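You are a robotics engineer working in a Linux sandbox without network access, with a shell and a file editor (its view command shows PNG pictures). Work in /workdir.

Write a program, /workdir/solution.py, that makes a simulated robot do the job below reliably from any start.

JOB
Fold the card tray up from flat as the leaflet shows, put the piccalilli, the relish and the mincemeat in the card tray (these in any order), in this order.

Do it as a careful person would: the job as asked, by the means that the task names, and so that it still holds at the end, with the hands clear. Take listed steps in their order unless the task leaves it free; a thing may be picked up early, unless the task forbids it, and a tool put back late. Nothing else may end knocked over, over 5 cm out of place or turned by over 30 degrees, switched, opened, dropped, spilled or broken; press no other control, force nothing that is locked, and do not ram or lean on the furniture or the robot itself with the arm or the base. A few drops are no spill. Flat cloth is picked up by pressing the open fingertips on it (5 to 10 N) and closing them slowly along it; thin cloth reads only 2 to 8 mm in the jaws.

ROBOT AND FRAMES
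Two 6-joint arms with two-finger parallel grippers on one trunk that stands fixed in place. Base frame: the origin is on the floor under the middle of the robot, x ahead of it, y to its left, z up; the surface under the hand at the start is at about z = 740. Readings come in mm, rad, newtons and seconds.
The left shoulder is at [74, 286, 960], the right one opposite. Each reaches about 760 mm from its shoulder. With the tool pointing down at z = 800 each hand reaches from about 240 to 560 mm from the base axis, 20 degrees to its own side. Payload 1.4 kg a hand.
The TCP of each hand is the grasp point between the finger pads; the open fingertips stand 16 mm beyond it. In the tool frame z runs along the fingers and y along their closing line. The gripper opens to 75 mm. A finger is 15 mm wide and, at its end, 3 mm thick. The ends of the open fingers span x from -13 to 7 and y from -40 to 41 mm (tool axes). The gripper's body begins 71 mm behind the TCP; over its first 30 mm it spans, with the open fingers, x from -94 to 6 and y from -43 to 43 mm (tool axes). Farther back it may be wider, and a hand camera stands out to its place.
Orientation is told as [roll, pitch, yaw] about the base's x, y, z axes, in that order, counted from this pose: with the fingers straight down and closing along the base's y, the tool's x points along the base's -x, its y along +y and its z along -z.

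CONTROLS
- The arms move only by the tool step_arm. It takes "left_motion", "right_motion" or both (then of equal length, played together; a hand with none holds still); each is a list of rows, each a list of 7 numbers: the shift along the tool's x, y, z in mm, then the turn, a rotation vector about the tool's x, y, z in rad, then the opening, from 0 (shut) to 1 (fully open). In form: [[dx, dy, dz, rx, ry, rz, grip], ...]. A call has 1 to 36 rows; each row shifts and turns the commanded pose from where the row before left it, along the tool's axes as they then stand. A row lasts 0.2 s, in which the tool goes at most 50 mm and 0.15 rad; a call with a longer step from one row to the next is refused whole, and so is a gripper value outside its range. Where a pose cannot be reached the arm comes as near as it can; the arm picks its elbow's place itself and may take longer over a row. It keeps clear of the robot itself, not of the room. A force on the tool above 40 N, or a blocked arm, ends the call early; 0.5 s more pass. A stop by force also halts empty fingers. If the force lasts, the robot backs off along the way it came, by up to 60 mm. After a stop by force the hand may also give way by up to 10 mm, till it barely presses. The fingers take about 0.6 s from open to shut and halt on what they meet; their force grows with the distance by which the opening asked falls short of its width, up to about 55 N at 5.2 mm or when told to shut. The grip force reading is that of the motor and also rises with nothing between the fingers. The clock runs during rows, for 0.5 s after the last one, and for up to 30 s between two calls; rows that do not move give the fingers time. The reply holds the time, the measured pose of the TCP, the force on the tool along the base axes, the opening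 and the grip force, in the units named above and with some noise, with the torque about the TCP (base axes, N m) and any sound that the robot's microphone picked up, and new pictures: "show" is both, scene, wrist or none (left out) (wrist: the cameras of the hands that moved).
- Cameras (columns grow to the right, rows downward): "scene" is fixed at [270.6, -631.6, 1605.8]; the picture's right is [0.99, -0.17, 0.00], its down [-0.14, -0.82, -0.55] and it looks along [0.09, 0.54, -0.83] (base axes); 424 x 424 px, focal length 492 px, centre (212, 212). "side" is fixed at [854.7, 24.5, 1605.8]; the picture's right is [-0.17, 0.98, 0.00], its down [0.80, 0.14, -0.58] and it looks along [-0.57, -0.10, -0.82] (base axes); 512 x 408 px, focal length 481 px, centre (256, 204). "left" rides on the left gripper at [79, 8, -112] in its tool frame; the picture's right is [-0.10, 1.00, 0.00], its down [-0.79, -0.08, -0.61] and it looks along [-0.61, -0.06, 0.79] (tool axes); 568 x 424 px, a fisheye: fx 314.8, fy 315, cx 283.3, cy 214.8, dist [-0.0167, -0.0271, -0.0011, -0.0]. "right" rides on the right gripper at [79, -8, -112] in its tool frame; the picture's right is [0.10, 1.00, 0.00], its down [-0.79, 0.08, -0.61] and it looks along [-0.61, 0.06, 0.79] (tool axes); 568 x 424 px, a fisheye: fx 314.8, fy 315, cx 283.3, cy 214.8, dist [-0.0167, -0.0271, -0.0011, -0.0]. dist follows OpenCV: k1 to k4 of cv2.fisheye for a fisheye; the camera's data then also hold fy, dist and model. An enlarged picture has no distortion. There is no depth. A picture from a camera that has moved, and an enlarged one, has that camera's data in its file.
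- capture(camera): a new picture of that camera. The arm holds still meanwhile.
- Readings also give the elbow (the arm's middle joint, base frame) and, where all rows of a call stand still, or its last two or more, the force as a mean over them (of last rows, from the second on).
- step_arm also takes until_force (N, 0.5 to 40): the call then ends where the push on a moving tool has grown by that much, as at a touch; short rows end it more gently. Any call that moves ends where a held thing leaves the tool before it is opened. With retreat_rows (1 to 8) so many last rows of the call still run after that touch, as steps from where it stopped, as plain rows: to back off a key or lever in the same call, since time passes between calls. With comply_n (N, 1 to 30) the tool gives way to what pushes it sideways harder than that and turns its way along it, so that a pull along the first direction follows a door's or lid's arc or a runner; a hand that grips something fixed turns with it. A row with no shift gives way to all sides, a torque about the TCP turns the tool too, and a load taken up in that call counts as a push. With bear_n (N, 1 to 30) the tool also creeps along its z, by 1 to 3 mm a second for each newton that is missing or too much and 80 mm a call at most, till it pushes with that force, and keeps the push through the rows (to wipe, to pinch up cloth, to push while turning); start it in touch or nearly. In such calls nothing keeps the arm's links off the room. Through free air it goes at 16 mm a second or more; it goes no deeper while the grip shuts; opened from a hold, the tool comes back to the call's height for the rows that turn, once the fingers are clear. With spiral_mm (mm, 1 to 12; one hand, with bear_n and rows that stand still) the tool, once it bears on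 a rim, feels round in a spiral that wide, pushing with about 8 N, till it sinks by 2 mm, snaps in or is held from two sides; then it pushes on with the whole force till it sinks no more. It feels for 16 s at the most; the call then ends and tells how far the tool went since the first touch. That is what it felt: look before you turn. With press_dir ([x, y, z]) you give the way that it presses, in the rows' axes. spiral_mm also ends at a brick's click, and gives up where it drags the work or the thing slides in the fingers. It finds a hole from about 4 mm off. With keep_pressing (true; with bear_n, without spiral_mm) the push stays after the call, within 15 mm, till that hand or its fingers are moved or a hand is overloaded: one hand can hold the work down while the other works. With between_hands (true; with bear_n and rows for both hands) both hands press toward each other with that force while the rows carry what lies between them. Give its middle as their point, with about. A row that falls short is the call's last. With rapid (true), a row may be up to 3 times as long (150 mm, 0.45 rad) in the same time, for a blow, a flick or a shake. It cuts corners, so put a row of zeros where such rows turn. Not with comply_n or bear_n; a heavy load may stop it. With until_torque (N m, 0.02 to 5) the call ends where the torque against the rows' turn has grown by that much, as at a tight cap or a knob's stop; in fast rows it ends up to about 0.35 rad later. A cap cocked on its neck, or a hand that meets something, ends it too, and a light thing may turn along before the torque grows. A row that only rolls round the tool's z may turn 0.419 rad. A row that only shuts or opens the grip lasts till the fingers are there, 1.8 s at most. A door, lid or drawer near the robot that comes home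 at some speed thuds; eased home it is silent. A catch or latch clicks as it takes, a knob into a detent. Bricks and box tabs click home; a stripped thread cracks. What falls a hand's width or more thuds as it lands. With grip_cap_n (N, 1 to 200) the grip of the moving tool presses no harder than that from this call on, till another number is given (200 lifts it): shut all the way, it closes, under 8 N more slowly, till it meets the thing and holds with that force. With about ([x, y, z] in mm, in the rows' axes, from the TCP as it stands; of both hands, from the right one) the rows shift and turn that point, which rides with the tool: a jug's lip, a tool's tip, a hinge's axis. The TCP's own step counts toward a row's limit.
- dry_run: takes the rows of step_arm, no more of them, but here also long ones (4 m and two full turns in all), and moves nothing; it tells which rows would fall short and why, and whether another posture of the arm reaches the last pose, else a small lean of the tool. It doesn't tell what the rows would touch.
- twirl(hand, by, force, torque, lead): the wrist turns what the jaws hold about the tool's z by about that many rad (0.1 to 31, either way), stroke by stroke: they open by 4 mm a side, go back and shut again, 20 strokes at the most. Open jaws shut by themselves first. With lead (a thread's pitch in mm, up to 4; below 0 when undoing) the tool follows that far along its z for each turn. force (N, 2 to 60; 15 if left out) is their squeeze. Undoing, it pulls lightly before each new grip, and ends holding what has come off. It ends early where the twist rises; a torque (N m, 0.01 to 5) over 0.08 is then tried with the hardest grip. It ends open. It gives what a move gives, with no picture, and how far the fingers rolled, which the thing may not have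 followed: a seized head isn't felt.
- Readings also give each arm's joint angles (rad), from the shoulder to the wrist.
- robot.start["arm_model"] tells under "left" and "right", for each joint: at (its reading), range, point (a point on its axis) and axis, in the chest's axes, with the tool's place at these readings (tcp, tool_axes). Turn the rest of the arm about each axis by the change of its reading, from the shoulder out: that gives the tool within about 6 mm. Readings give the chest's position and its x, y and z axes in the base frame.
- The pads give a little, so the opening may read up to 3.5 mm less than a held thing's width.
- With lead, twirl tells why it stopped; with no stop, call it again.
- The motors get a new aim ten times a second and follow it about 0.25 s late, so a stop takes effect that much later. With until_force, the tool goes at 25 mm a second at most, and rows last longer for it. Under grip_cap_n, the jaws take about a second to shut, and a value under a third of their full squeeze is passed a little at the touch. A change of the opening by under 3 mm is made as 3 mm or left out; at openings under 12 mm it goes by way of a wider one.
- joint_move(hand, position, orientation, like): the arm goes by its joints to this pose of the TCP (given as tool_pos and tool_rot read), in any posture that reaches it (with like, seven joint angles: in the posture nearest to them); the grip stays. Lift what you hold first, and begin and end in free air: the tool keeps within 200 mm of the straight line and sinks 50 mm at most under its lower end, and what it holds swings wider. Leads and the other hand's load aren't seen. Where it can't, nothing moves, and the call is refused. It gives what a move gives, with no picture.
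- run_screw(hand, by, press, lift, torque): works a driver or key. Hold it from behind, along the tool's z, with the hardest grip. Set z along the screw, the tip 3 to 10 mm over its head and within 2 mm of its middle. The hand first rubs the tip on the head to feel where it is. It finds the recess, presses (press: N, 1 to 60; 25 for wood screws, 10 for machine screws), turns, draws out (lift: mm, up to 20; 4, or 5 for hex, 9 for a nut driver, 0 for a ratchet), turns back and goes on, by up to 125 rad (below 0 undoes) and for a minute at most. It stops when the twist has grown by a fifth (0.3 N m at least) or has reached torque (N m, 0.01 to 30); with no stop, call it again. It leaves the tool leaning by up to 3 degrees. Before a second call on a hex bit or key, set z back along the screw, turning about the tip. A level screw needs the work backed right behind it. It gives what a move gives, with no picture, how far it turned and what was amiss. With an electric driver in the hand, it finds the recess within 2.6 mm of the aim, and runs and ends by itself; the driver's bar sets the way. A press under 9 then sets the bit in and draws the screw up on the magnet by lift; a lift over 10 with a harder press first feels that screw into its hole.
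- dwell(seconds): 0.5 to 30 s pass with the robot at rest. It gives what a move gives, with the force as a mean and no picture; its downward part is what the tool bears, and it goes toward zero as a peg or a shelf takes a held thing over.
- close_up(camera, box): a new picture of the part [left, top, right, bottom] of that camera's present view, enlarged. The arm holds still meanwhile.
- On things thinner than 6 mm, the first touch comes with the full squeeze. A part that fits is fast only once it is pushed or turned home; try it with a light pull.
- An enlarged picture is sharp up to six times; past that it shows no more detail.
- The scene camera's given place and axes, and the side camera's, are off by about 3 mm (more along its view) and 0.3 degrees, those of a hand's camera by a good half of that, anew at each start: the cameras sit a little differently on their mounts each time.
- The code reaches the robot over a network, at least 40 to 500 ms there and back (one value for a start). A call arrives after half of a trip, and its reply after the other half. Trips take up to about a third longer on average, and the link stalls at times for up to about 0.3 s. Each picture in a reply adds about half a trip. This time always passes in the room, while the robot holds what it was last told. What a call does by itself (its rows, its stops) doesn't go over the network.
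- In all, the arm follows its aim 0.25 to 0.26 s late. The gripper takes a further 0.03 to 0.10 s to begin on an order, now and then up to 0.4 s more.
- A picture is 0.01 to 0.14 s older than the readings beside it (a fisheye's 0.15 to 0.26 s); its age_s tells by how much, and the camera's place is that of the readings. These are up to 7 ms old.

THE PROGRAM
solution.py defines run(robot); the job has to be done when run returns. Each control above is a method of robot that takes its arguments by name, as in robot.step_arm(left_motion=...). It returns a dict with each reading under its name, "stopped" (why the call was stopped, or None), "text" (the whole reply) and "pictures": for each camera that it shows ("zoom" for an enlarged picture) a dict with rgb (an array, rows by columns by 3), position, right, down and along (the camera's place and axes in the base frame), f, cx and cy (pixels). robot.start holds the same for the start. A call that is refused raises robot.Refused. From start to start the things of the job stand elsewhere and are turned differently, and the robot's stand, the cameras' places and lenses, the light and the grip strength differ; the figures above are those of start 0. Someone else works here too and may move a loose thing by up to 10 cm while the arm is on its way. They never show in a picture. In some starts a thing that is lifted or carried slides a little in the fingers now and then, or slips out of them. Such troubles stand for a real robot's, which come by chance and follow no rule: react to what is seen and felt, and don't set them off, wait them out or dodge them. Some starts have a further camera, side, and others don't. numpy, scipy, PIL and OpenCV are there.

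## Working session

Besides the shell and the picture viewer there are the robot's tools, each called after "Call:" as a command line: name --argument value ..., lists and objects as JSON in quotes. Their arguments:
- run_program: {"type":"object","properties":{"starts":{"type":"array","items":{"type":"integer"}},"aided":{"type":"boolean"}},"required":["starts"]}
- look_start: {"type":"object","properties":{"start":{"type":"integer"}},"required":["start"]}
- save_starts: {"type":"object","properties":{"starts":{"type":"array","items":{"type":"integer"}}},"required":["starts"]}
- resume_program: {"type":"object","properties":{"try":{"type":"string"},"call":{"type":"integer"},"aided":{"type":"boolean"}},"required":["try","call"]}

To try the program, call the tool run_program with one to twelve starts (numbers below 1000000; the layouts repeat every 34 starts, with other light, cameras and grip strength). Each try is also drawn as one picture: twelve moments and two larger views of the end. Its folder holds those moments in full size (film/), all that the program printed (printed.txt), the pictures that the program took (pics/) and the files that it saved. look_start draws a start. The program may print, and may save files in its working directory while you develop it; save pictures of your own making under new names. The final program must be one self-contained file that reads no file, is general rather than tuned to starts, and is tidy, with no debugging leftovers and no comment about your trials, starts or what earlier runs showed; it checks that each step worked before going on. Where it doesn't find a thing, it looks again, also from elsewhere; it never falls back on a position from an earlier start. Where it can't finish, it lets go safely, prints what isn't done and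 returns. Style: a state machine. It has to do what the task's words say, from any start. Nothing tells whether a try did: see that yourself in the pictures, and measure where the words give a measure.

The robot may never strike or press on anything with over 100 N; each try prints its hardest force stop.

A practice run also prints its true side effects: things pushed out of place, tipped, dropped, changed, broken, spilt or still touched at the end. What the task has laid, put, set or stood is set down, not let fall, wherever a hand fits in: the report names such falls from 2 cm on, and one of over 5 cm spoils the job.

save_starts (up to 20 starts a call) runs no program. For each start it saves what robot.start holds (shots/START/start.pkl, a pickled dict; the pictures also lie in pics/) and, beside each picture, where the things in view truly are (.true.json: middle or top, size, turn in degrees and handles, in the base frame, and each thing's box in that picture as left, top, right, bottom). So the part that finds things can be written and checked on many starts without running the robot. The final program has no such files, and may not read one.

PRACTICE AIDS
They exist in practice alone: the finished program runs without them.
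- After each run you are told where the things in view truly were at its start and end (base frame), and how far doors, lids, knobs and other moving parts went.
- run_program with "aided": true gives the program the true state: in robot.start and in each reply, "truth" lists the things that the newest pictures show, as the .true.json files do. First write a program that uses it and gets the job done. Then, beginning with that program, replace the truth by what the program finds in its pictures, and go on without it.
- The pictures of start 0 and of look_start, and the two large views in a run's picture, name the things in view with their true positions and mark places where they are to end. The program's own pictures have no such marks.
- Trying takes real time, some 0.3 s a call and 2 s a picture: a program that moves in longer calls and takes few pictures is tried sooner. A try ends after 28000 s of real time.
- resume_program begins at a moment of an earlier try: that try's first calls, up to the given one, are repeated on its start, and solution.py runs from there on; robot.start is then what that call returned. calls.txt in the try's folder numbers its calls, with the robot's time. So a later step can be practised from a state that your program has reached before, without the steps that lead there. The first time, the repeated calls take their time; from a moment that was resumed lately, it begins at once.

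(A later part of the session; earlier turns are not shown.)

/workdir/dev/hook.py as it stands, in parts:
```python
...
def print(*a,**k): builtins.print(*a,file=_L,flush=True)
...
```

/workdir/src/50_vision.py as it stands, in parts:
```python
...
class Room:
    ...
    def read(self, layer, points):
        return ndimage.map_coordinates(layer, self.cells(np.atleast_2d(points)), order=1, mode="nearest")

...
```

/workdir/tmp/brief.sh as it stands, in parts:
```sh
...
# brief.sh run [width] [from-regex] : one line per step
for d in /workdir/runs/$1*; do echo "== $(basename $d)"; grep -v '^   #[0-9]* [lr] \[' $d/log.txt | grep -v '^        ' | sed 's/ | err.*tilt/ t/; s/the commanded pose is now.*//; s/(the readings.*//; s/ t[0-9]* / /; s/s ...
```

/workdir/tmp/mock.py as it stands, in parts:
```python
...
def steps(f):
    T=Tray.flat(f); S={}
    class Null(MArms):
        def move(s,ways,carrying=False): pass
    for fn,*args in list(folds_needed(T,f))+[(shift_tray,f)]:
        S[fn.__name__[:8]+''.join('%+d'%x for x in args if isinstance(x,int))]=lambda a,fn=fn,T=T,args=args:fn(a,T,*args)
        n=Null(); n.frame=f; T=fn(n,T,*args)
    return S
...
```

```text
truly, parts that move: card tray right wall top turns from 90 (shut) to 0 (open) degrees: -0 at the start, -1.5 to 88.4 on the way, 86.8 at the end; card tray right inner wall turns from 90 (shut) to 0 (open) degrees: -0 at the start, -0 to 123.1 on the way, 92.3 at the end; card tray right outer wall turns from 90 (shut) to 0 (open) degrees: 0 at the start, -0.8 to 90.7 on the way, 89.4 at the end; card tray right back ear turns from 90 (shut) to 0 (open) degrees: -0 at the start, -11 to 163.4 on the way, 89.5 at the end; card tray back wall turns from 90 (shut) to 0 (open) degrees: -0 at the start, -0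 to 139.8 on the way, 89.4 at the end; card tray right front ear turns from 90 (shut) to 0 (open) degrees: 0 at the start, -9.6 to 141.8 on the way, 89.5 at the end; card tray left back ear turns from 90 (shut) to 0 (open) degrees: 0 at the start, -11 to 163.4 on the way, 89.5 at the end; card tray left outer wall turns from 90 (shut) to 0 (open) degrees: 0 at the start, -0.3 to 90.7 on the way, 89.4 at the end

start 114: the program ran to its end; ended at 1154 s after 460 calls; force stops 0; side effects: none; picture: runs/107_start114/film.png
truly, at the start (base frame, mm): card tray middle [378.0, -101.0, 741.0], turned 103.0 degrees; piccalilli middle [501.0, 297.0, 775.0], turned 171.0 degrees; card tray inside top [374.0, -102.0, 743.0], turned 103.0 degrees; relish middle [516.0, -432.0, 775.0], turned 14.0 degrees; mincemeat middle [557.0, -246.0, 775.0], turned 87.0 degrees; card tray right back ear middle [270.0, 11.0, 741.0], turned to -0.0 degrees (shut 90.0, open 0.0); card tray right wall top middle [340.0, 59.0, 741.0], turned to -0.0 degrees (shut 90.0, open 0.0); card tray right outer wall middle [346.0, 33.0, 741.0], turned to 0.0 degrees (shut 90.0, open 0.0); card tray right inner wall middle [334.0, 85.0, 741.0], turned to -0.0 degrees (shut 90.0, open 0.0); card tray back wall middle [300.0, -120.0, 741.0], turned to -0.0 degrees (shut 90.0, open 0.0); card tray left back ear middle [332.0, -250.0, 741.0], turned to 0.0 degrees (shut 90.0, open 0.0); card tray right front ear middle [424.0, 48.0, 741.0], turned to 0.0 degrees (shut 90.0, open 0.0); card tray left outer wall middle [410.0, -235.0, 741.0], turned to 0.0 degrees (shut 90.0, open 0.0); card tray left wall top middle [416.0, -262.0, 741.0], turned to -0.0 degrees (shut 90.0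, open 0.0); card tray left inner wall middle [422.0, -288.0, 741.0], turned to -0.0 degrees (shut 90.0, open 0.0); card tray front wall middle [457.0, -83.0, 741.0], turned to -0.0 degrees (shut 90.0, open 0.0)
truly, at the end (base frame, mm): card tray middle [372.0, -13.0, 741.0], turned 80.0 degrees; piccalilli middle [383.0, 47.0, 778.0], turned 131.0 degrees; card tray inside top [368.0, -12.0, 743.0], turned 80.0 degrees; relish middle [374.0, -13.0, 778.0], turned 34.0 degrees; mincemeat middle [363.0, -72.0, 778.0], turned 48.0 degrees; card tray left wall top middle [353.0, -121.0, 790.0], turned to 87.1 degrees (shut 90.0, open 0.0); card tray right wall top middle [390.0, 96.0, 790.0], turned to 86.9 degrees (shut 90.0, open 0.0); card tray left outer wall middle [353.0, -124.0, 766.0], turned to 89.4 degrees (shut 90.0, open 0.0); card tray left inner wall middle [354.0, -117.0, 766.0], turned to 92.1 degrees (shut 90.0, open 0.0); card tray left front ear middle [385.0, -127.0, 764.0], turned to 89.5 degrees (shut 90.0, open 0.0); card tray left back ear middle [321.0, -116.0, 764.0], turned to 89.5 degrees (shut 90.0, open 0.0); card tray right outer wall middle [391.0, 99.0, 766.0], turned to 89.4 degrees (shut 90.0, open 0.0); card tray right front ear middle [422.0, 91.0, 764.0], turned to 89.5 degrees (shut 90.0, open 0.0); card tray right inner wall middle [390.0, 92.0, 766.0], turned to 92.3 degrees (shut 90.0, open 0.0); card tray right back ear middle [359.0, 101.0, 764.0], turned to 89.5 degrees (shut 90.0, open 0.0); card tray front wall middle [428.0, -22.0, 766.0], turned to 89.4 degrees (shut 90.0, open 0.0)
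truly, parts that move: card tray right back ear turns from 90 (shut) to 0 (open) degrees: -0 at the start, -14 to 163.4 on the way, 89.5 at the end; card tray right wall top turns from 90 (shut) to 0 (open) degrees: -0 at the start, -1.4 to 88.5 on the way, 86.9 at the end; card tray right outer wall turns from 90 (shut) to 0 (open) degrees: 0 at the start, -0.6 to 90.7 on the way, 89.4 at the end; card tray right inner wall turns from 90 (shut) to 0 (open) degrees: -0 at the start, -0 to 124.6 on the way, 92.3 at the end; card tray back wall turns from 90 (shut) to 0 (open) degrees: -0 at the start, -0 to 141.2 on the way, 89.4 at the end; card tray left back ear turns from 90 (shut) to 0 (open) degrees: 0 at the start, -14 to 163.8 on the way, 89.5 at the end; card tray right front ear turns from 90 (shut) to 0 (open) degrees: 0 at the start, -5.1 to 145.3 on the way, 89.5 at the end; card tray left outer wall turns from 90 (shut) to 0 (open) degrees: 0 at the start, -0.1 to 90.7 on the way, 89.4 at the end

start 115: the program ran to its end; ended at 1199 s after 457 calls; force stops 0; side effects: none; picture: runs/107_start115/film.png
truly, at the start (base frame, mm): card tray middle [489.0, 95.0, 741.0], turned 69.0 degrees; piccalilli middle [385.0, 507.0, 775.0], turned 175.0 degrees; card tray inside top [485.0, 96.0, 743.0], turned 69.0 degrees; relish middle [442.0, -268.0, 775.0], turned 84.0 degrees; mincemeat middle [499.0, -165.0, 775.0], turned 111.0 degrees; card tray back wall middle [414.0, 124.0, 741.0], turned to -0.0 degrees (shut 90.0, open 0.0); card tray right back ear middle [463.0, 249.0, 741.0], turned to -0.0 degrees (shut 90.0, open 0.0); card tray left back ear middle [367.0, -2.0, 741.0], turned to 0.0 degrees (shut 90.0,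 open 0.0); card tray right outer wall middle [538.0, 223.0, 741.0], turned to 0.0 degrees (shut 90.0, open 0.0); card tray right wall top middle [548.0, 249.0, 741.0], turned to -0.0 degrees (shut 90.0, open 0.0); card tray left inner wall middle [420.0, -84.0, 741.0], turned to -0.0 degrees (shut 90.0, open 0.0); card tray left wall top middle [430.0, -59.0, 741.0], turned to -0.0 degrees (shut 90.0, open 0.0); card tray left outer wall middle [439.0, -34.0, 741.0], turned to 0.0 degrees (shut 90.0, open 0.0); card tray right inner wall middle [558.0, 274.0, 741.0], turned to -0.0 degrees (shut 90.0, open 0.0); card tray front wall middle [564.0, 66.0, 741.0], turned to -0.0 degrees (shut 90.0, open 0.0); card tray right front ear middle [611.0, 192.0, 741.0], turned to 0.0 degrees (shut 90.0, open 0.0)
truly, at the end (base frame, mm): card tray middle [389.0, 29.0, 741.0], turned 81.0 degrees; piccalilli middle [399.0, 89.0, 778.0], turned 120.0 degrees; card tray inside top [385.0, 30.0, 743.0], turned 81.0 degrees; relish middle [389.0, 28.0, 778.0], turned -61.0 degrees; mincemeat middle [378.0, -30.0, 778.0], turned 116.0 degrees; card tray left wall top middle [371.0, -79.0, 790.0], turned to 87.4 degrees (shut 90.0, open 0.0); card tray right wall top middle [407.0, 138.0, 790.0], turned to 87.3 degrees (shut 90.0, open 0.0); card tray left outer wall middle [370.0, -83.0, 766.0], turned to 89.4 degrees (shut 90.0, open 0.0); card tray right outer wall middle [407.0, 141.0, 766.0], turned to 89.4 degrees (shut 90.0, open 0.0); card tray left inner wall middle [371.0, -76.0, 766.0], turned to 91.7 degrees (shut 90.0, open 0.0); card tray left back ear middle [339.0, -74.0, 764.0], turned to 89.5 degrees (shut 90.0, open 0.0); card tray right inner wall middle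 [406.0, 134.0, 766.0], turned to 91.8 degrees (shut 90.0, open 0.0); card tray right front ear middle [438.0, 133.0, 764.0], turned to 89.5 degrees (shut 90.0, open 0.0); card tray left front ear middle [403.0, -85.0, 764.0], turned to 89.5 degrees (shut 90.0, open 0.0); card tray right back ear middle [375.0, 143.0, 764.0], turned to 89.5 degrees (shut 90.0, open 0.0); card tray back wall middle [333.0, 39.0, 766.0], turned to 89.4 degrees (shut 90.0, open 0.0)
truly, parts that move: card tray back wall turns from 90 (shut) to 0 (open) degrees: -0 at the start, -0 to 141.5 on the way, 89.4 at the end; card tray right back ear turns from 90 (shut) to 0 (open) degrees: -0 at the start, -14.6 to 164 on the way, 89.5 at the end; card tray left back ear turns from 90 (shut) to 0 (open) degrees: 0 at the start, -14.6 to 163.4 on the way, 89.5 at the end; card tray right outer wall turns from 90 (shut) to 0 (open) degrees: 0 at the start, -0.1 to 90.7 on the way, 89.4 at the end; card tray right wall top turns from 90 (shut) to 0 (open) degrees: -0 at the start, -1.3 to 88.9 on the way, 87.3 at the end; card tray left inner wall turns from 90 (shut) to 0 (open) degrees: -0 at the start, -0 to 130.2 on the way, 91.7 at the end; card tray left wall top turns from 90 (shut) to 0 (open) degrees: -0 at the start, -2.2 to 89 on the way, 87.4 at the end; card tray left outer wall turns from 90 (shut) to 0 (open) degrees: 0 at the start, 0 to 90.7 on the way, 89.4 at the end

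start 116: the program ran to its end; ended at 1041 s after 440 calls; force stops 0; side effects: none; picture: runs/107_start116/film.png
truly, at the start (base frame, mm): card tray middle [495.0, 14.0, 741.0], turned 88.0 degrees; piccalilli middle [547.0, 377.0, 775.0], turned -165.0 degrees; card tray inside top [491.0, 14.0, 743.0], turned 88.0 degrees; relish middle [422.0, -319.0, 775.0], turned 86.0 degrees; mincemeat middle [342.0, -86.0, 775.0], turned -172.0 degrees; card tray left back ear middle [412.0, -118.0, 741.0], turned to 0.0 degrees (shut 90.0, open 0.0); card tray right back ear middle [420.0, 151.0, 741.0], turned to -0.0 degrees (shut 90.0, open 0.0); card tray back wall middle [415.0, 17.0, 741.0], turned to -0.0 degrees (shut 90.0, open 0.0); card tray left outer wall middle [491.0, -123.0, 741.0], turned to 0.0 degrees (shut 90.0, open 0.0); card tray left wall top middle [490.0, -151.0, 741.0], turned to -0.0 degrees (shut 90.0, open 0.0); card tray left inner wall middle [489.0, -177.0, 741.0], turned to -0.0 degrees (shut 90.0, open 0.0); card tray right outer wall middle [500.0, 152.0, 741.0], turned to 0.0 degrees (shut 90.0, open 0.0); card tray right wall top middle [500.0, 179.0, 741.0], turned to -0.0 degrees (shut 90.0, open 0.0); card tray right inner wall middle [501.0, 206.0, 741.0], turned to -0.0 degrees (shut 90.0, open 0.0); card tray left front ear middle [570.0, -123.0, 741.0], turned to -0.0 degrees (shut 90.0, open 0.0); card tray front wall middle [576.0, 12.0, 741.0], turned to -0.0 degrees (shut 90.0, open 0.0)
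truly, at the end (base frame, mm): card tray middle [385.0, -9.0, 741.0], turned 80.0 degrees; piccalilli middle [397.0, 54.0, 778.0], turned -176.0 degrees; card tray inside top [381.0, -9.0, 743.0], turned 80.0 degrees; relish middle [385.0, -10.0, 778.0], turned 107.0 degrees; mincemeat middle [373.0, -71.0, 778.0], turned -137.0 degrees; card tray left wall top middle [366.0, -118.0, 790.0], turned to 87.0 degrees (shut 90.0, open 0.0); card tray right wall top middle [404.0, 99.0, 790.0], turned to 87.2 degrees (shut 90.0, open 0.0); card tray left outer wall middle [365.0, -121.0, 766.0], turned to 89.4 degrees (shut 90.0, open 0.0); card tray left inner wall middle [366.0, -114.0, 766.0], turned to 92.1 degrees (shut 90.0, open 0.0); card tray left front ear middle [397.0, -123.0, 764.0], turned to 89.5 degrees (shut 90.0, open 0.0); card tray right outer wall middle [405.0, 102.0, 766.0], turned to 89.4 degrees (shut 90.0, open 0.0); card tray right front ear middle [436.0, 93.0, 764.0], turned to 89.5 degrees (shut 90.0, open 0.0); card tray right inner wall middle [404.0, 95.0, 766.0], turned to 91.9 degrees (shut 90.0, open 0.0); card tray right back ear middle [372.0, 105.0, 764.0], turned to 89.5 degrees (shut 90.0, open 0.0); card tray front wall middle [441.0, -19.0, 766.0], turned to 89.4 degrees (shut 90.0, open 0.0); card tray back wall middle [329.0, 1.0, 766.0], turned to 89.4 degrees (shut 90.0, open 0.0)
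truly, parts that move: card tray left back ear turns from 90 (shut) to 0 (open) degrees: 0 at the start, -8.1 to 164.5 on the way, 89.5 at the end; card tray right back ear turns from 90 (shut) to 0 (open) degrees: -0 at the start, -8.1 to 163.7 on the way, 89.5 at the end; card tray back wall turns from 90 (shut) to 0 (open) degrees: -0 at the start, -0 to 138.4 on the way, 89.4 at the end; card tray left outer wall turns from 90 (shut) to 0 (open) degrees: 0 at the start, -0.1 to 90.7 on the way, 89.4 at the end; card tray left wall top turns from 90 (shut) to 0 (open) degrees: -0 at the start, -1.2 to 88.6 on the way, 87 at the end; card tray left inner wall turns from 90 (shut) to 0 (open) degrees: -0 at the start, -0 to 129.9 on the way, 92.1 at the end; card tray right outer wall turns from 90 (shut) to 0 (open) degrees: 0 at the start, -0.4 to 90.9 on the way, 89.4 at the end; card tray right wall top turns from 90 (shut) to 0 (open) degrees: -0 at the start, -0 to 88.8 on the way, 87.2 at the end

start 117: the program ran to its end; ended at 1070 s after 477 calls; force stops 0; side effects: none; picture: runs/107_start117/film.png
truly, at the start (base frame, mm): card tray middle [364.0, 186.0, 741.0], turned -56.0 degrees; piccalilli middle [487.0, 487.0, 775.0], turned 115.0 degrees; card tray inside top [368.0, 188.0, 743.0], turned -56.0 degrees; relish middle [367.0, -184.0, 775.0], turned 120.0 degrees; mincemeat middle [515.0, -238.0, 775.0], turned 128.0 degrees; card tray left back ear middle [356.0, 341.0, 741.0], turned to 0.0 degrees (shut 90.0, open 0.0); card tray left outer wall middle [288.0, 300.0, 741.0], turned to 0.0 degrees (shut 90.0, open 0.0); card tray left wall top middle [273.0, 323.0, 741.0], turned to -0.0 degrees (shut 90.0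, open 0.0); card tray back wall middle [432.0, 230.0, 741.0], turned to -0.0 degrees (shut 90.0, open 0.0); card tray left inner wall middle [258.0, 345.0, 741.0], turned to -0.0 degrees (shut 90.0, open 0.0); card tray left front ear middle [224.0, 254.0, 741.0], turned to -0.0 degrees (shut 90.0, open 0.0); card tray front wall middle [297.0, 141.0, 741.0], turned to -0.0 degrees (shut 90.0, open 0.0); card tray right front ear middle [373.0, 30.0, 741.0], turned to 0.0 degrees (shut 90.0, open 0.0); card tray right back ear middle [505.0, 118.0, 741.0], turned to -0.0 degrees (shut 90.0, open 0.0); card tray right outer wall middle [441.0, 71.0, 741.0], turned to 0.0 degrees (shut 90.0, open 0.0); card tray right wall top middle [456.0, 48.0, 741.0], turned to -0.0 degrees (shut 90.0, open 0.0)
truly, at the end (base frame, mm): card tray middle [378.0, -16.0, 741.0], turned -101.0 degrees; piccalilli middle [394.0, 47.0, 778.0], turned 59.0 degrees; card tray inside top [382.0, -16.0, 743.0], turned -101.0 degrees; relish middle [366.0, -79.0, 778.0], turned 50.0 degrees; mincemeat middle [378.0, -17.0, 778.0], turned -169.0 degrees; card tray right wall top middle [357.0, -124.0, 790.0], turned to 86.9 degrees (shut 90.0, open 0.0); card tray left wall top middle [400.0, 93.0, 790.0], turned to 87.1 degrees (shut 90.0, open 0.0); card tray right outer wall middle [356.0, -127.0, 766.0], turned to 89.4 degrees (shut 90.0, open 0.0); card tray right inner wall middle [358.0, -120.0, 766.0], turned to 92.2 degrees (shut 90.0, open 0.0); card tray right back ear middle [389.0, -130.0, 764.0], turned to 89.5 degrees (shut 90.0, open 0.0); card tray right front ear middle [326.0, -117.0, 764.0], turned to 89.5 degrees (shut 90.0, open 0.0); card tray left outer wall middle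 [400.0, 96.0, 766.0], turned to 89.4 degrees (shut 90.0, open 0.0); card tray left inner wall middle [399.0, 89.0, 766.0], turned to 92.0 degrees (shut 90.0, open 0.0); card tray left front ear middle [368.0, 99.0, 764.0], turned to 89.5 degrees (shut 90.0, open 0.0); card tray left back ear middle [431.0, 86.0, 764.0], turned to 89.5 degrees (shut 90.0, open 0.0); leaflet middle [642.0, 208.0, 873.0], turned -84.0 degrees
truly, parts that move: card tray left back ear turns from 90 (shut) to 0 (open) degrees: 0 at the start, -8.6 to 145.9 on the way, 89.5 at the end; card tray left outer wall turns from 90 (shut) to 0 (open) degrees: 0 at the start, -0.3 to 90.6 on the way, 89.4 at the end; card tray left wall top turns from 90 (shut) to 0 (open) degrees: -0 at the start, -1.2 to 88.6 on the way, 87.1 at the end; card tray back wall turns from 90 (shut) to 0 (open) degrees: -0 at the start, -0 to 138.7 on the way, 89.4 at the end; card tray left inner wall turns from 90 (shut) to 0 (open) degrees: -0 at the start, -0 to 123.1 on the way, 92 at the end; card tray left front ear turns from 90 (shut) to 0 (open) degrees: -0 at the start, -18.4 to 164.4 on the way, 89.5 at the end; card tray front wall turns from 90 (shut) to 0 (open) degrees: -0 at the start, -0 to 142.6 on the way, 89.4 at the end; card tray right front ear turns from 90 (shut) to 0 (open) degrees: 0 at the start, -18.4 to 163.7 on the way, 89.5 at the end

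start 118: the program ran to its end; ended at 1052 s after 459 calls; force stops 0; side effects: none; picture: runs/107_start118/film.png
truly, at the start (base frame, mm): card tray middle [423.0, -80.0, 741.0], turned -88.0 degrees; piccalilli middle [611.0, 129.0, 775.0], turned -23.0 degrees; card tray inside top [427.0, -80.0, 743.0], turned -88.0 degrees; relish middle [663.0, -196.0, 775.0], turned 135.0 degrees; mincemeat middle [625.0, 16.0, 775.0], turned 20.0 degrees; card tray left front ear middle [338.0, 51.0, 741.0], turned to -0.0 degrees (shut 90.0, open 0.0); card tray right front ear middle [349.0, -217.0, 741.0], turned to 0.0 degrees (shut 90.0, open 0.0); card tray right outer wall middle [428.0, -217.0, 741.0], turned to 0.0 degrees (shut 90.0, open 0.0); card tray right wall top middle [429.0, -244.0, 741.0], turned to -0.0 degrees (shut 90.0, open 0.0); card tray left wall top middle [416.0, 85.0, 741.0], turned to -0.0 degrees (shut 90.0, open 0.0); card tray left outer wall middle [417.0, 58.0, 741.0], turned to 0.0 degrees (shut 90.0, open 0.0); card tray left inner wall middle [415.0, 112.0, 741.0], turned to -0.0 degrees (shut 90.0, open 0.0); card tray front wall middle [342.0, -83.0, 741.0], turned to -0.0 degrees (shut 90.0, open 0.0); card tray right inner wall middle [431.0, -271.0, 741.0], turned to -0.0 degrees (shut 90.0, open 0.0); card tray right back ear middle [507.0, -211.0, 741.0], turned to -0.0 degrees (shut 90.0, open 0.0); card tray left back ear middle [496.0, 58.0, 741.0], turned to 0.0 degrees (shut 90.0, open 0.0)
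truly, at the end (base frame, mm): card tray middle [391.0, 30.0, 741.0], turned -98.0 degrees; piccalilli middle [513.0, 431.0, 775.0], turned -37.0 degrees; card tray inside top [395.0, 30.0, 743.0], turned -98.0 degrees; relish middle [543.0, -248.0, 775.0], turned 135.0 degrees; mincemeat middle [382.0, -28.0, 778.0], turned 18.0 degrees; card tray right back ear middle [407.0, -83.0, 764.0], turned to 89.5 degrees (shut 90.0, open 0.0); card tray left wall top middle [406.0, 139.0, 790.0], turned to 86.7 degrees (shut 90.0, open 0.0); card tray right wall top middle [375.0, -79.0, 790.0], turned to 88.2 degrees (shut 90.0, open 0.0); card tray left outer wall middle [406.0, 143.0, 766.0], turned to 89.4 degrees (shut 90.0, open 0.0); card tray left back ear middle [438.0, 135.0, 764.0], turned to 89.5 degrees (shut 90.0, open 0.0); card tray left inner wall middle [405.0, 136.0, 766.0], turned to 92.4 degrees (shut 90.0, open 0.0); card tray right outer wall middle [375.0, -82.0, 766.0], turned to 89.4 degrees (shut 90.0, open 0.0); card tray left front ear middle [374.0, 144.0, 764.0], turned to 89.5 degrees (shut 90.0, open 0.0); card tray right inner wall middle [376.0, -75.0, 766.0], turned to 91.0 degrees (shut 90.0, open 0.0); card tray right front ear middle [343.0, -74.0, 764.0], turned to 89.5 degrees (shut 90.0, open 0.0); card tray back wall middle [447.0, 22.0, 766.0], turned to 89.4 degrees (shut 90.0, open 0.0)
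truly, parts that move: card tray left front ear turns from 90 (shut) to 0 (open) degrees: -0 at the start, -10.3 to 164.5 on the way, 89.5 at the end; card tray right front ear turns from 90 (shut) to 0 (open) degrees: 0 at the start, -10.3 to 163.5 on the way, 89.5 at the end; card tray right outer wall turns from 90 (shut) to 0 (open) degrees: 0 at the start, -0.4 to 90.7 on the way, 89.4 at the end; card tray right wall top turns from 90 (shut) to 0 (open) degrees: -0 at the start, -0.7 to 89.6 on the way, 88.2 at the end; card tray left wall top turns from 90 (shut) to 0 (open) degrees: -0 at the start, -0.7 to 88.3 on the way, 86.7 at the end; card tray left outer wall turns from 90 (shut) to 0 (open) degrees: 0 at the start, -0.6 to 91 on the way, 89.4 at the end; card tray left inner wall turns from 90 (shut) to 0 (open) degrees: -0 at the start, -0 to 122.7 on the way, 92.4 at the end; card tray front wall turns from 90 (shut) to 0 (open) degrees: -0 at the start, -0 to 139.5 on the way, 89.4 at the end

start 119: the program ran to its end; ended at 1010 s after 453 calls; force stops 0; side effects: none; picture: runs/107_start119/film.png
truly, at the start (base frame, mm): card tray middle [482.0, 108.0, 741.0], turned -123.0 degrees; piccalilli middle [419.0, 367.0, 775.0], turned -138.0 degrees; card tray inside top [485.0, 106.0, 743.0], turned -123.0 degrees; relish middle [641.0, -281.0, 775.0], turned 169.0 degrees; mincemeat middle [575.0, -166.0, 775.0], turned 29.0 degrees; card tray front wall middle [414.0, 153.0, 741.0], turned to -0.0 degrees (shut 90.0, open 0.0); card tray left front ear middle [490.0, 264.0, 741.0], turned to -0.0 degrees (shut 90.0, open 0.0); card tray right front ear middle [341.0, 40.0, 741.0], turned to 0.0 degrees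 (shut 90.0, open 0.0); card tray left outer wall middle [557.0, 223.0, 741.0], turned to 0.0 degrees (shut 90.0, open 0.0); card tray right outer wall middle [406.0, -7.0, 741.0], turned to 0.0 degrees (shut 90.0, open 0.0); card tray left wall top middle [572.0, 246.0, 741.0], turned to -0.0 degrees (shut 90.0, open 0.0); card tray right wall top middle [391.0, -29.0, 741.0], turned to -0.0 degrees (shut 90.0, open 0.0); card tray left inner wall middle [587.0, 268.0, 741.0], turned to -0.0 degrees (shut 90.0, open 0.0); card tray back wall middle [549.0, 64.0, 741.0], turned to -0.0 degrees (shut 90.0, open 0.0); card tray right inner wall middle [376.0, -52.0, 741.0], turned to -0.0 degrees (shut 90.0, open 0.0); card tray left back ear middle [622.0, 177.0, 741.0], turned to 0.0 degrees (shut 90.0, open 0.0)
truly, at the end (base frame, mm): card tray middle [396.0, -22.0, 741.0], turned -99.0 degrees; piccalilli middle [407.0, 40.0, 778.0], turned 167.0 degrees; relish middle [398.0, -23.0, 778.0], turned 175.0 degrees; mincemeat middle [386.0, -90.0, 778.0], turned 65.0 degrees; card tray right wall top middle [380.0, -131.0, 790.0], turned to 86.7 degrees (shut 90.0, open 0.0); card tray left wall top middle [413.0, 87.0, 789.0], turned to 89.1 degrees (shut 90.0, open 0.0); card tray right outer wall middle [379.0, -134.0, 766.0], turned to 89.4 degrees (shut 90.0, open 0.0); card tray right inner wall middle [380.0, -127.0, 766.0], turned to 92.4 degrees (shut 90.0, open 0.0); card tray right front ear middle [348.0, -126.0, 764.0], turned to 89.5 degrees (shut 90.0, open 0.0); card tray right back ear middle [411.0, -136.0, 764.0], turned to 89.5 degrees (shut 90.0, open 0.0); card tray left outer wall middle [414.0, 90.0, 766.0], turned to 89.4 degrees (shut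 90.0, open 0.0); card tray left back ear middle [445.0, 82.0, 764.0], turned to 89.5 degrees (shut 90.0, open 0.0); card tray left inner wall middle [413.0, 83.0, 766.0], turned to 90.1 degrees (shut 90.0, open 0.0); card tray left front ear middle [381.0, 92.0, 764.0], turned to 89.5 degrees (shut 90.0, open 0.0); card tray front wall middle [340.0, -13.0, 766.0], turned to 89.4 degrees (shut 90.0, open 0.0); card tray back wall middle [452.0, -31.0, 766.0], turned to 89.4 degrees (shut 90.0, open 0.0)
truly, parts that move: card tray front wall turns from 90 (shut) to 0 (open) degrees: -0 at the start, -0 to 140.7 on the way, 89.4 at the end; card tray left front ear turns from 90 (shut) to 0 (open) degrees: -0 at the start, -12.9 to 163 on the way, 89.5 at the end; card tray right front ear turns from 90 (shut) to 0 (open) degrees: 0 at the start, -12.9 to 163.6 on the way, 89.5 at the end; card tray left outer wall turns from 90 (shut) to 0 (open) degrees: 0 at the start, -1.6 to 90.6 on the way, 89.4 at the end; card tray right outer wall turns from 90 (shut) to 0 (open) degrees: 0 at the start, -0.2 to 90.7 on the way, 89.4 at the end; card tray left wall top turns from 90 (shut) to 0 (open) degrees: -0 at the start, -1.5 to 90.6 on the way, 89.1 at the end; card tray right wall top turns from 90 (shut) to 0 (open) degrees: -0 at the start, -1.5 to 88.3 on the way, 86.7 at the end; card tray left inner wall turns from 90 (shut) to 0 (open) degrees: -0 at the start, -0 to 123.2 on the way, 90.1 at the end

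start 120: the program ran to its end; ended at 1146 s after 500 calls; force stops 0; side effects: none; picture: runs/107_start120/film.png
truly, at the start (base frame, mm): card tray middle [497.0, 160.0, 741.0], turned -93.0 degrees; piccalilli middle [455.0, 423.0, 775.0], turned 26.0 degrees; card tray inside top [501.0, 160.0, 743.0], turned -93.0 degrees; relish middle [353.0, -164.0, 775.0], turned -63.0 degrees; mincemeat middle [487.0, -117.0, 775.0], turned -77.0 degrees; card tray front wall middle [417.0, 164.0, 741.0], turned to -0.0 degrees (shut 90.0, open 0.0); card tray left front ear middle [425.0, 298.0, 741.0], turned to -0.0 degrees (shut 90.0, open 0.0); card tray right front ear middle [412.0, 29.0, 741.0], turned to 0.0 degrees (shut 90.0, open 0.0); card tray left outer wall middle [504.0, 297.0, 741.0], turned to 0.0 degrees (shut 90.0, open 0.0); card tray left wall top middle [505.0, 325.0, 741.0], turned to -0.0 degrees (shut 90.0, open 0.0); card tray left inner wall middle [507.0, 351.0, 741.0], turned to -0.0 degrees (shut 90.0, open 0.0); card tray right inner wall middle [488.0, -32.0, 741.0], turned to -0.0 degrees (shut 90.0, open 0.0); card tray right wall top middle [489.0, -5.0, 741.0], turned to -0.0 degrees (shut 90.0, open 0.0); card tray right outer wall middle [491.0, 23.0, 741.0], turned to 0.0 degrees (shut 90.0, open 0.0); card tray back wall middle [578.0, 156.0, 741.0], turned to -0.0 degrees (shut 90.0, open 0.0); card tray left back ear middle [583.0, 290.0, 741.0], turned to 0.0 degrees (shut 90.0, open 0.0)
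truly, at the end (base frame, mm): card tray middle [379.0, -17.0, 741.0], turned -101.0 degrees; piccalilli middle [392.0, 45.0, 778.0], turned -39.0 degrees; card tray inside top [383.0, -17.0, 743.0], turned -101.0 degrees; relish middle [380.0, -18.0, 778.0], turned -38.0 degrees; mincemeat middle [367.0, -78.0, 778.0], turned -102.0 degrees; card tray right wall top middle [359.0, -125.0, 790.0], turned to 86.9 degrees (shut 90.0, open 0.0); card tray left wall top middle [400.0, 92.0, 790.0], turned to 87.0 degrees (shut 90.0, open 0.0); card tray right outer wall middle [358.0, -128.0, 766.0], turned to 89.4 degrees (shut 90.0, open 0.0); card tray right inner wall middle [359.0, -121.0, 766.0], turned to 92.3 degrees (shut 90.0, open 0.0); card tray right back ear middle [390.0, -131.0, 764.0], turned to 89.5 degrees (shut 90.0, open 0.0); card tray left outer wall middle [401.0, 95.0, 766.0], turned to 89.4 degrees (shut 90.0, open 0.0); card tray right front ear middle [327.0, -119.0, 764.0], turned to 89.5 degrees (shut 90.0, open 0.0); card tray left back ear middle [432.0, 85.0, 764.0], turned to 89.5 degrees (shut 90.0, open 0.0); card tray left inner wall middle [399.0, 88.0, 766.0], turned to 92.1 degrees (shut 90.0, open 0.0); card tray left front ear middle [368.0, 98.0, 764.0], turned to 89.5 degrees (shut 90.0, open 0.0); card tray back wall middle [435.0, -27.0, 766.0], turned to 89.4 degrees (shut 90.0, open 0.0)
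truly, parts that move: card tray front wall turns from 90 (shut) to 0 (open) degrees: -0 at the start, -0 to 140.4 on the way, 89.4 at the end; card tray left front ear turns from 90 (shut) to 0 (open) degrees: -0 at the start, -12.2 to 163.5 on the way, 89.5 at the end; card tray right front ear turns from 90 (shut) to 0 (open) degrees: 0 at the start, -12.2 to 164.2 on the way, 89.5 at the end; card tray left outer wall turns from 90 (shut) to 0 (open) degrees: 0 at the start, -0.3 to 90.9 on the way, 89.4 at the end; card tray left wall top turns from 90 (shut) to 0 (open) degrees: -0 at the start, -0.8 to 88.6 on the way, 87 at the end; card tray left inner wall turns from 90 (shut) to 0 (open) degrees: -0 at the start, -0 to 123.6 on the way, 92.1 at the end; card tray right inner wall turns from 90 (shut) to 0 (open) degrees: -0 at the start, -0 to 132.7 on the way, 92.3 at the end; card tray right wall top turns from 90 (shut) to 0 (open) degrees: -0 at the start, -0.1 to 88.4 on the way, 86.9 at the end

start 121: the program ran to its end; ended at 1095 s after 471 calls; force stops 0; side effects: none; picture: runs/107_start121/film.png
truly, at the start (base frame, mm): card tray middle [361.0, 47.0, 741.0], turned -97.0 degrees; piccalilli middle [249.0, 272.0, 775.0], turned -60.0 degrees; card tray inside top [365.0, 47.0, 743.0], turned -97.0 degrees; relish middle [277.0, -186.0, 775.0], turned 92.0 degrees; mincemeat middle [601.0, -155.0, 775.0], turned 21.0 degrees; card tray right wall top middle [339.0, -116.0, 741.0], turned to -0.0 degrees (shut 90.0, open 0.0); card tray right inner wall middle [336.0, -143.0, 741.0], turned to -0.0 degrees (shut 90.0, open 0.0); card tray right outer wall middle [343.0, -89.0, 741.0], turned to 0.0 degrees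 (shut 90.0, open 0.0); card tray right front ear middle [265.0, -76.0, 741.0], turned to 0.0 degrees (shut 90.0, open 0.0); card tray right back ear middle [422.0, -96.0, 741.0], turned to -0.0 degrees (shut 90.0, open 0.0); card tray front wall middle [281.0, 58.0, 741.0], turned to -0.0 degrees (shut 90.0, open 0.0); card tray back wall middle [441.0, 37.0, 741.0], turned to -0.0 degrees (shut 90.0, open 0.0); card tray left front ear middle [299.0, 191.0, 741.0], turned to -0.0 degrees (shut 90.0, open 0.0); card tray left outer wall middle [378.0, 184.0, 741.0], turned to 0.0 degrees (shut 90.0, open 0.0); card tray left wall top middle [382.0, 211.0, 741.0], turned to -0.0 degrees (shut 90.0, open 0.0); card tray left inner wall middle [385.0, 238.0, 741.0], turned to -0.0 degrees (shut 90.0, open 0.0)
truly, at the end (base frame, mm): card tray middle [348.0, -88.0, 741.0], turned -97.0 degrees; piccalilli middle [356.0, -25.0, 778.0], turned -111.0 degrees; card tray inside top [352.0, -88.0, 743.0], turned -97.0 degrees; relish middle [340.0, -150.0, 778.0], turned 130.0 degrees; mincemeat middle [348.0, -92.0, 778.0], turned 14.0 degrees; card tray right wall top middle [334.0, -197.0, 790.0], turned to 86.7 degrees (shut 90.0, open 0.0); card tray left wall top middle [361.0, 21.0, 790.0], turned to 87.6 degrees (shut 90.0, open 0.0); card tray right outer wall middle [334.0, -201.0, 766.0], turned to 89.4 degrees (shut 90.0, open 0.0); card tray right inner wall middle [335.0, -194.0, 766.0], turned to 92.4 degrees (shut 90.0, open 0.0); card tray right back ear middle [366.0, -201.0, 764.0], turned to 89.5 degrees (shut 90.0, open 0.0); card tray left outer wall middle [362.0, 25.0, 766.0], turned to 89.4 degrees (shut 90.0, open 0.0); card tray left back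 ear middle [393.0, 17.0, 764.0], turned to 89.5 degrees (shut 90.0, open 0.0); card tray left inner wall middle [361.0, 18.0, 766.0], turned to 91.6 degrees (shut 90.0, open 0.0); card tray left front ear middle [329.0, 25.0, 764.0], turned to 89.5 degrees (shut 90.0, open 0.0); leaflet middle [611.0, 130.0, 873.0], turned -75.0 degrees; card tray back wall middle [404.0, -95.0, 766.0], turned to 89.4 degrees (shut 90.0, open 0.0)
truly, parts that move: card tray right wall top turns from 90 (shut) to 0 (open) degrees: -0 at the start, -0.2 to 88.3 on the way, 86.7 at the end; card tray right inner wall turns from 90 (shut) to 0 (open) degrees: -0 at the start, -0 to 129.7 on the way, 92.4 at the end; card tray right outer wall turns from 90 (shut) to 0 (open) degrees: 0 at the start, -0.5 to 90.7 on the way, 89.4 at the end; card tray right front ear turns from 90 (shut) to 0 (open) degrees: 0 at the start, -14.1 to 163.7 on the way, 89.5 at the end; card tray right back ear turns from 90 (shut) to 0 (open) degrees: -0 at the start, -7.4 to 145.7 on the way, 89.5 at the end; card tray front wall turns from 90 (shut) to 0 (open) degrees: -0 at the start, -0 to 141.3 on the way, 89.4 at the end; card tray back wall turns from 90 (shut) to 0 (open) degrees: -0 at the start, -0 to 138.1 on the way, 89.4 at the end; card tray left front ear turns from 90 (shut) to 0 (open) degrees: -0 at the start, -14.1 to 163 on the way, 89.5 at the end

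start 122: the program ran to its end; ended at 1262 s after 512 calls; force stops 0; side effects: none; picture: runs/107_start122/film.png
truly, at the start (base frame, mm): card tray middle [475.0, 140.0, 741.0], turned -64.0 degrees; piccalilli middle [316.0, 347.0, 775.0], turned -98.0 degrees; card tray inside top [478.0, 142.0, 743.0], turned -64.0 degrees; relish middle [468.0, -218.0, 775.0], turned -119.0 degrees; mincemeat middle [315.0, -243.0, 775.0], turned 48.0 degrees; card tray right front ear middle [462.0, -16.0, 741.0], turned to 0.0 degrees (shut 90.0, open 0.0); card tray left front ear middle [345.0, 226.0, 741.0], turned to -0.0 degrees (shut 90.0, open 0.0); card tray front wall middle [402.0, 105.0, 741.0], turned to -0.0 degrees (shut 90.0, open 0.0); card tray left outer wall middle [415.0, 264.0, 741.0], turned to 0.0 degrees (shut 90.0, open 0.0); card tray right wall top middle [547.0, -8.0, 741.0], turned to -0.0 degrees (shut 90.0, open 0.0); card tray right outer wall middle [535.0, 16.0, 741.0], turned to 0.0 degrees (shut 90.0, open 0.0); card tray right inner wall middle [559.0, -33.0, 741.0], turned to -0.0 degrees (shut 90.0, open 0.0); card tray left wall top middle [403.0, 288.0, 741.0], turned to -0.0 degrees (shut 90.0, open 0.0); card tray left inner wall middle [391.0, 312.0, 741.0], turned to -0.0 degrees (shut 90.0, open 0.0); card tray left back ear middle [487.0, 295.0, 741.0], turned to 0.0 degrees (shut 90.0, open 0.0); card tray back wall middle [547.0, 175.0, 741.0], turned to -0.0 degrees (shut 90.0, open 0.0)
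truly, at the end (base frame, mm): card tray middle [388.0, -11.0, 741.0], turned -98.0 degrees; piccalilli middle [396.0, 50.0, 778.0], turned -152.0 degrees; card tray inside top [392.0, -11.0, 743.0], turned -98.0 degrees; relish middle [378.0, -71.0, 778.0], turned -82.0 degrees; mincemeat middle [389.0, -11.0, 778.0], turned 85.0 degrees; card tray right wall top middle [372.0, -120.0, 790.0], turned to 86.9 degrees (shut 90.0, open 0.0); card tray left wall top middle [404.0, 98.0, 790.0], turned to 87.8 degrees (shut 90.0, open 0.0); card tray right outer wall middle [372.0, -123.0, 766.0], turned to 89.4 degrees (shut 90.0, open 0.0); card tray right inner wall middle [373.0, -116.0, 766.0], turned to 92.2 degrees (shut 90.0, open 0.0); card tray left outer wall middle [404.0, 102.0, 766.0], turned to 89.4 degrees (shut 90.0, open 0.0); card tray right back ear middle [404.0, -124.0, 764.0], turned to 89.5 degrees (shut 90.0, open 0.0); card tray right front ear middle [340.0, -115.0, 764.0], turned to 89.5 degrees (shut 90.0, open 0.0); card tray left back ear middle [436.0, 94.0, 764.0], turned to 89.5 degrees (shut 90.0, open 0.0); card tray left inner wall middle [403.0, 95.0, 766.0], turned to 91.3 degrees (shut 90.0, open 0.0); card tray left front ear middle [372.0, 103.0, 764.0], turned to 89.5 degrees (shut 90.0, open 0.0); card tray back wall middle [444.0, -19.0, 766.0], turned to 89.4 degrees (shut 90.0, open 0.0)
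truly, parts that move: card tray right front ear turns from 90 (shut) to 0 (open) degrees: 0 at the start, -12.6 to 163.4 on the way, 89.5 at the end; card tray left front ear turns from 90 (shut) to 0 (open) degrees: -0 at the start, -12.6 to 164.8 on the way, 89.5 at the end; card tray front wall turns from 90 (shut) to 0 (open) degrees: -0 at the start, -0 to 140.5 on the way, 89.4 at the end; card tray left outer wall turns from 90 (shut) to 0 (open) degrees: 0 at the start, -0.8 to 90.9 on the way, 89.4 at the end; card tray right wall top turns from 90 (shut) to 0 (open) degrees: -0 at the start, -1.5 to 88.5 on the way, 86.9 at the end; card tray right outer wall turns from 90 (shut) to 0 (open) degrees: 0 at the start, -0.2 to 90.7 on the way, 89.4 at the end; card tray right inner wall turns from 90 (shut) to 0 (open) degrees: -0 at the start, -0 to 139 on the way, 92.2 at the end; card tray left wall top turns from 90 (shut) to 0 (open) degrees: -0 at the start, -0 to 89.3 on the way, 87.8 at the end
```

```bash
cd /workdir; grep -v "^   fit" runs/107_start118/log.txt | cut -c1-170 | awk '/fold_ear|raise_wall|press_|pry|crease|lift_end|roll_end/{next} {print}' | head -70; echo; grep -h "hover\|^[a-z_]*:" runs/107_*/log.txt | cut -c1-150
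```

```text
@0 t0 survey
   blank 424,-85,2.0 W 0  home (392, 25, -11) jars [[665,-203],[628,9],[615,121]]
@17 t18 drag
@32 t62 drag
@47 t96 tune
   res 1.7 12 lift [0.7 1.2]
@171 t434 shift_tray
   #274 step_arm  heard: click, click
   #324 step_arm  heard: click, click
@347 t877 load 1
@347 t877 park 1
   lid [-1.2  3.4] 0.94
@368 t911 load 2
@368 t911 park 2
   lid [ 2.2 -5.1] 1.14
@389 t946 load 1
   lid
   hover [ 540. -255.] (-1, 75, 0) saw None
@394 t953 seek_jars
   jars [[528,-193],[663,-203],[520,428]]
@419 t988 load 0
   lid [1.4 1.1] 0.95
   lid [-0.3  0.9] 1.02
   jars [[384,-34],[663,-203],[520,428]]
@446 t1030 load 1
@446 t1030 park 1
   lid [ 0.4 -0.9] 0.87
@459 t1052 load 1
Not done: 2 of the jars are not in the tray
end #459 t1052 clicks 0

   hover [ 240.6 -315. ] (-1, 45, 0) saw None
   hover [ 540. -300.] (-1, 75, 0) saw [ 538.7 -283.2]
   hover [345. 420.] (1, -45, 0) saw [354.6 409.2]
   hover [ 540. -255.] (-1, 75, 0) saw None
   hover [ 330. -420.] (-1, 45, 0) saw None
```

```bash
cd /workdir; python3 - <<'E'
import glob,re,numpy as np
F=[];S=[]
for d in sorted(glob.glob('runs/107_*')):
    k=0
    for l in open(d+'/log.txt'):
        if l.startswith('@'): k=0
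        if l.startswith('   lid'):
            m=re.findall(r'-?\d+\.\d*',l); k+=1
            if not m: print(d,'none at look',k); continue
            (F if k==1 else S).append([float(x) for x in m[:3]])
            if np.hypot(float(m[0]),float(m[1]))>6: print(d,k,l.strip())
for A in (F,S):
    A=np.array(A); print(len(A),'mean',A.mean(0).round(2),'sd',A.std(0).round(2),'min score',np.sort(A[:,2])[:5])
E
grep -c "shift_tray" runs/107_*/log.txt | tr '\n' ' '; for d in runs/107_*; do awk '/^@/{k=$3" "$4" "$5; if(c[k]++ && $3!~/load|park|seek|drag/) print FILENAME,k}' $d/log.txt; done; grep -h "#.*stopped" runs/107_*/log.txt | cut -c1-120 | sed 's/.*step_arm//; s/row [0-9]*//' | sort | uniq -c
```

```text
runs/107_start111 none at look 1
runs/107_start112 1 lid [ 1.4 -6.2] 1.41
runs/107_start113 1 lid [-1.3 13.9] 1.05
runs/107_start113 1 lid [ 9.4 -9. ] 1.36
runs/107_start118 none at look 1
runs/107_start120 none at look 1
65 mean [-0.23  0.63  1.1 ] sd [1.78 2.92 0.22] min score [0.36 0.45 0.48 0.62 0.69]
60 mean [-0.13  0.27  1.26] sd [0.43 1.12 0.19] min score [0.58 0.88 0.92 0.93 0.96]
runs/107_start111/log.txt:0 runs/107_start112/log.txt:0 runs/107_start113/log.txt:0 runs/107_start114/log.txt:0 runs/107_start115/log.txt:0 runs/107_start116/log.txt:0 runs/107_start117/log.txt:0 runs/107_start118/log.txt:1 runs/107_start119/log.txt:0 runs/107_start120/log.txt:0 runs/107_start121/log.txt:0 runs/107_start122/log.txt:0      14  stopped in  (left hand): the held thing left the tool; the commanded pose is now the measured one
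      3  stopped in  (right hand): the held thing left the tool; the commanded pose is now the measured one
```

```bash
cd /workdir; for r in 111 120 113; do echo == $r; grep -B2 -A3 "hover" runs/107_start$r/log.txt | grep -v "fit" | cut -c1-150; done; echo; grep -B3 -A2 shift_tray runs/107_start118/log.txt | cut -c1-150; grep -h -B1 "left the tool" runs/107_*/log.txt | grep "^@" | awk '{print $3,$4,$5}' | sort | uniq -c
```

```text
== 111
@33 t62 park 2
   lid
   hover [ 240.6 -315. ] (-1, 45, 0) saw None
@40 t68 seek_jars
   jars [[276,-364],[553,-178],[275,432]]
== 120
@417 t1009 load 1
   lid
   hover [ 330. -420.] (-1, 45, 0) saw None
@422 t1018 seek_jars
   jars [[370,-75],[386,-364],[454,456]]
== 113
   lid [-1.3 13.9] 1.05
   lid [-0.1  2.9] 1.41
   hover [ 540. -300.] (-1, 75, 0) saw [ 538.7 -283.2]
   jars [[376,-81],[345,420],[285,495]]
--
   lid [ 9.4 -9. ] 1.36
   lid [ 0.2 -1.8] 1.38
   hover [345. 420.] (1, -45, 0) saw [354.6 409.2]
   jars [[377,-80],[398,44],[285,495]]

   fit 390,19,-11.1 W 68 81 E 0 0 0 0 L 2 -1 53 R 1 -7 58 0.96
@158 t391 press_wall 1
   fit 384,19,-11.5 W 84 81 E -1 -0 -0 0 L 0 2 51 R 1 -6 58 0.96
@171 t434 shift_tray
   fit 398,25,-11.0 W 88 78 E 0 -1 1 -1 L 2 0 52 R 2 -8 59 0.95
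@182 t463 fold_ear 1 1
      3 roll_end -1 
      8 roll_end 1 
```

```bash
cd /workdir; python3 - <<'E'
import glob,re,collections
C=collections.Counter()
for d in sorted(glob.glob('runs/09[358]_*')+glob.glob('runs/10[37]_*')):
    L=open(d+'/log.txt').read().split('\n'); steps=[]
    for l in L:
        if l.startswith('@'): steps.append([l.split()[2],int(l.split()[0][1:]),[]])
        elif 'heard' in l and steps: steps[-1][2].append((int(re.search(r'#(\d+)',l)[1])-steps[-1][1],l.split('heard:')[1].strip()[:30]))
    for n,s,c in steps:
        if c or n=='roll_end': C[n,tuple(c)]+=1
for k,v in sorted(C.items()): print(v,k)
E
```

```text
2 ('press_end', ((2, 'click, click'),))
2 ('press_end', ((3, 'click, click'),))
8 ('roll_end', ())
2 ('roll_end', ((10, 'click, click'),))
28 ('roll_end', ((11, 'click, click'),))
11 ('roll_end', ((12, 'click, click'),))
16 ('roll_end', ((13, 'click, click'),))
16 ('roll_end', ((14, 'click, click'),))
8 ('roll_end', ((15, 'click, click'),))
5 ('roll_end', ((16, 'click, click'),))
2 ('roll_end', ((17, 'click, click'),))
1 ('roll_end', ((18, 'click, click'),))
2 ('roll_end', ((20, 'click, click'),))
1 ('roll_end', ((22, 'click, click'),))
```

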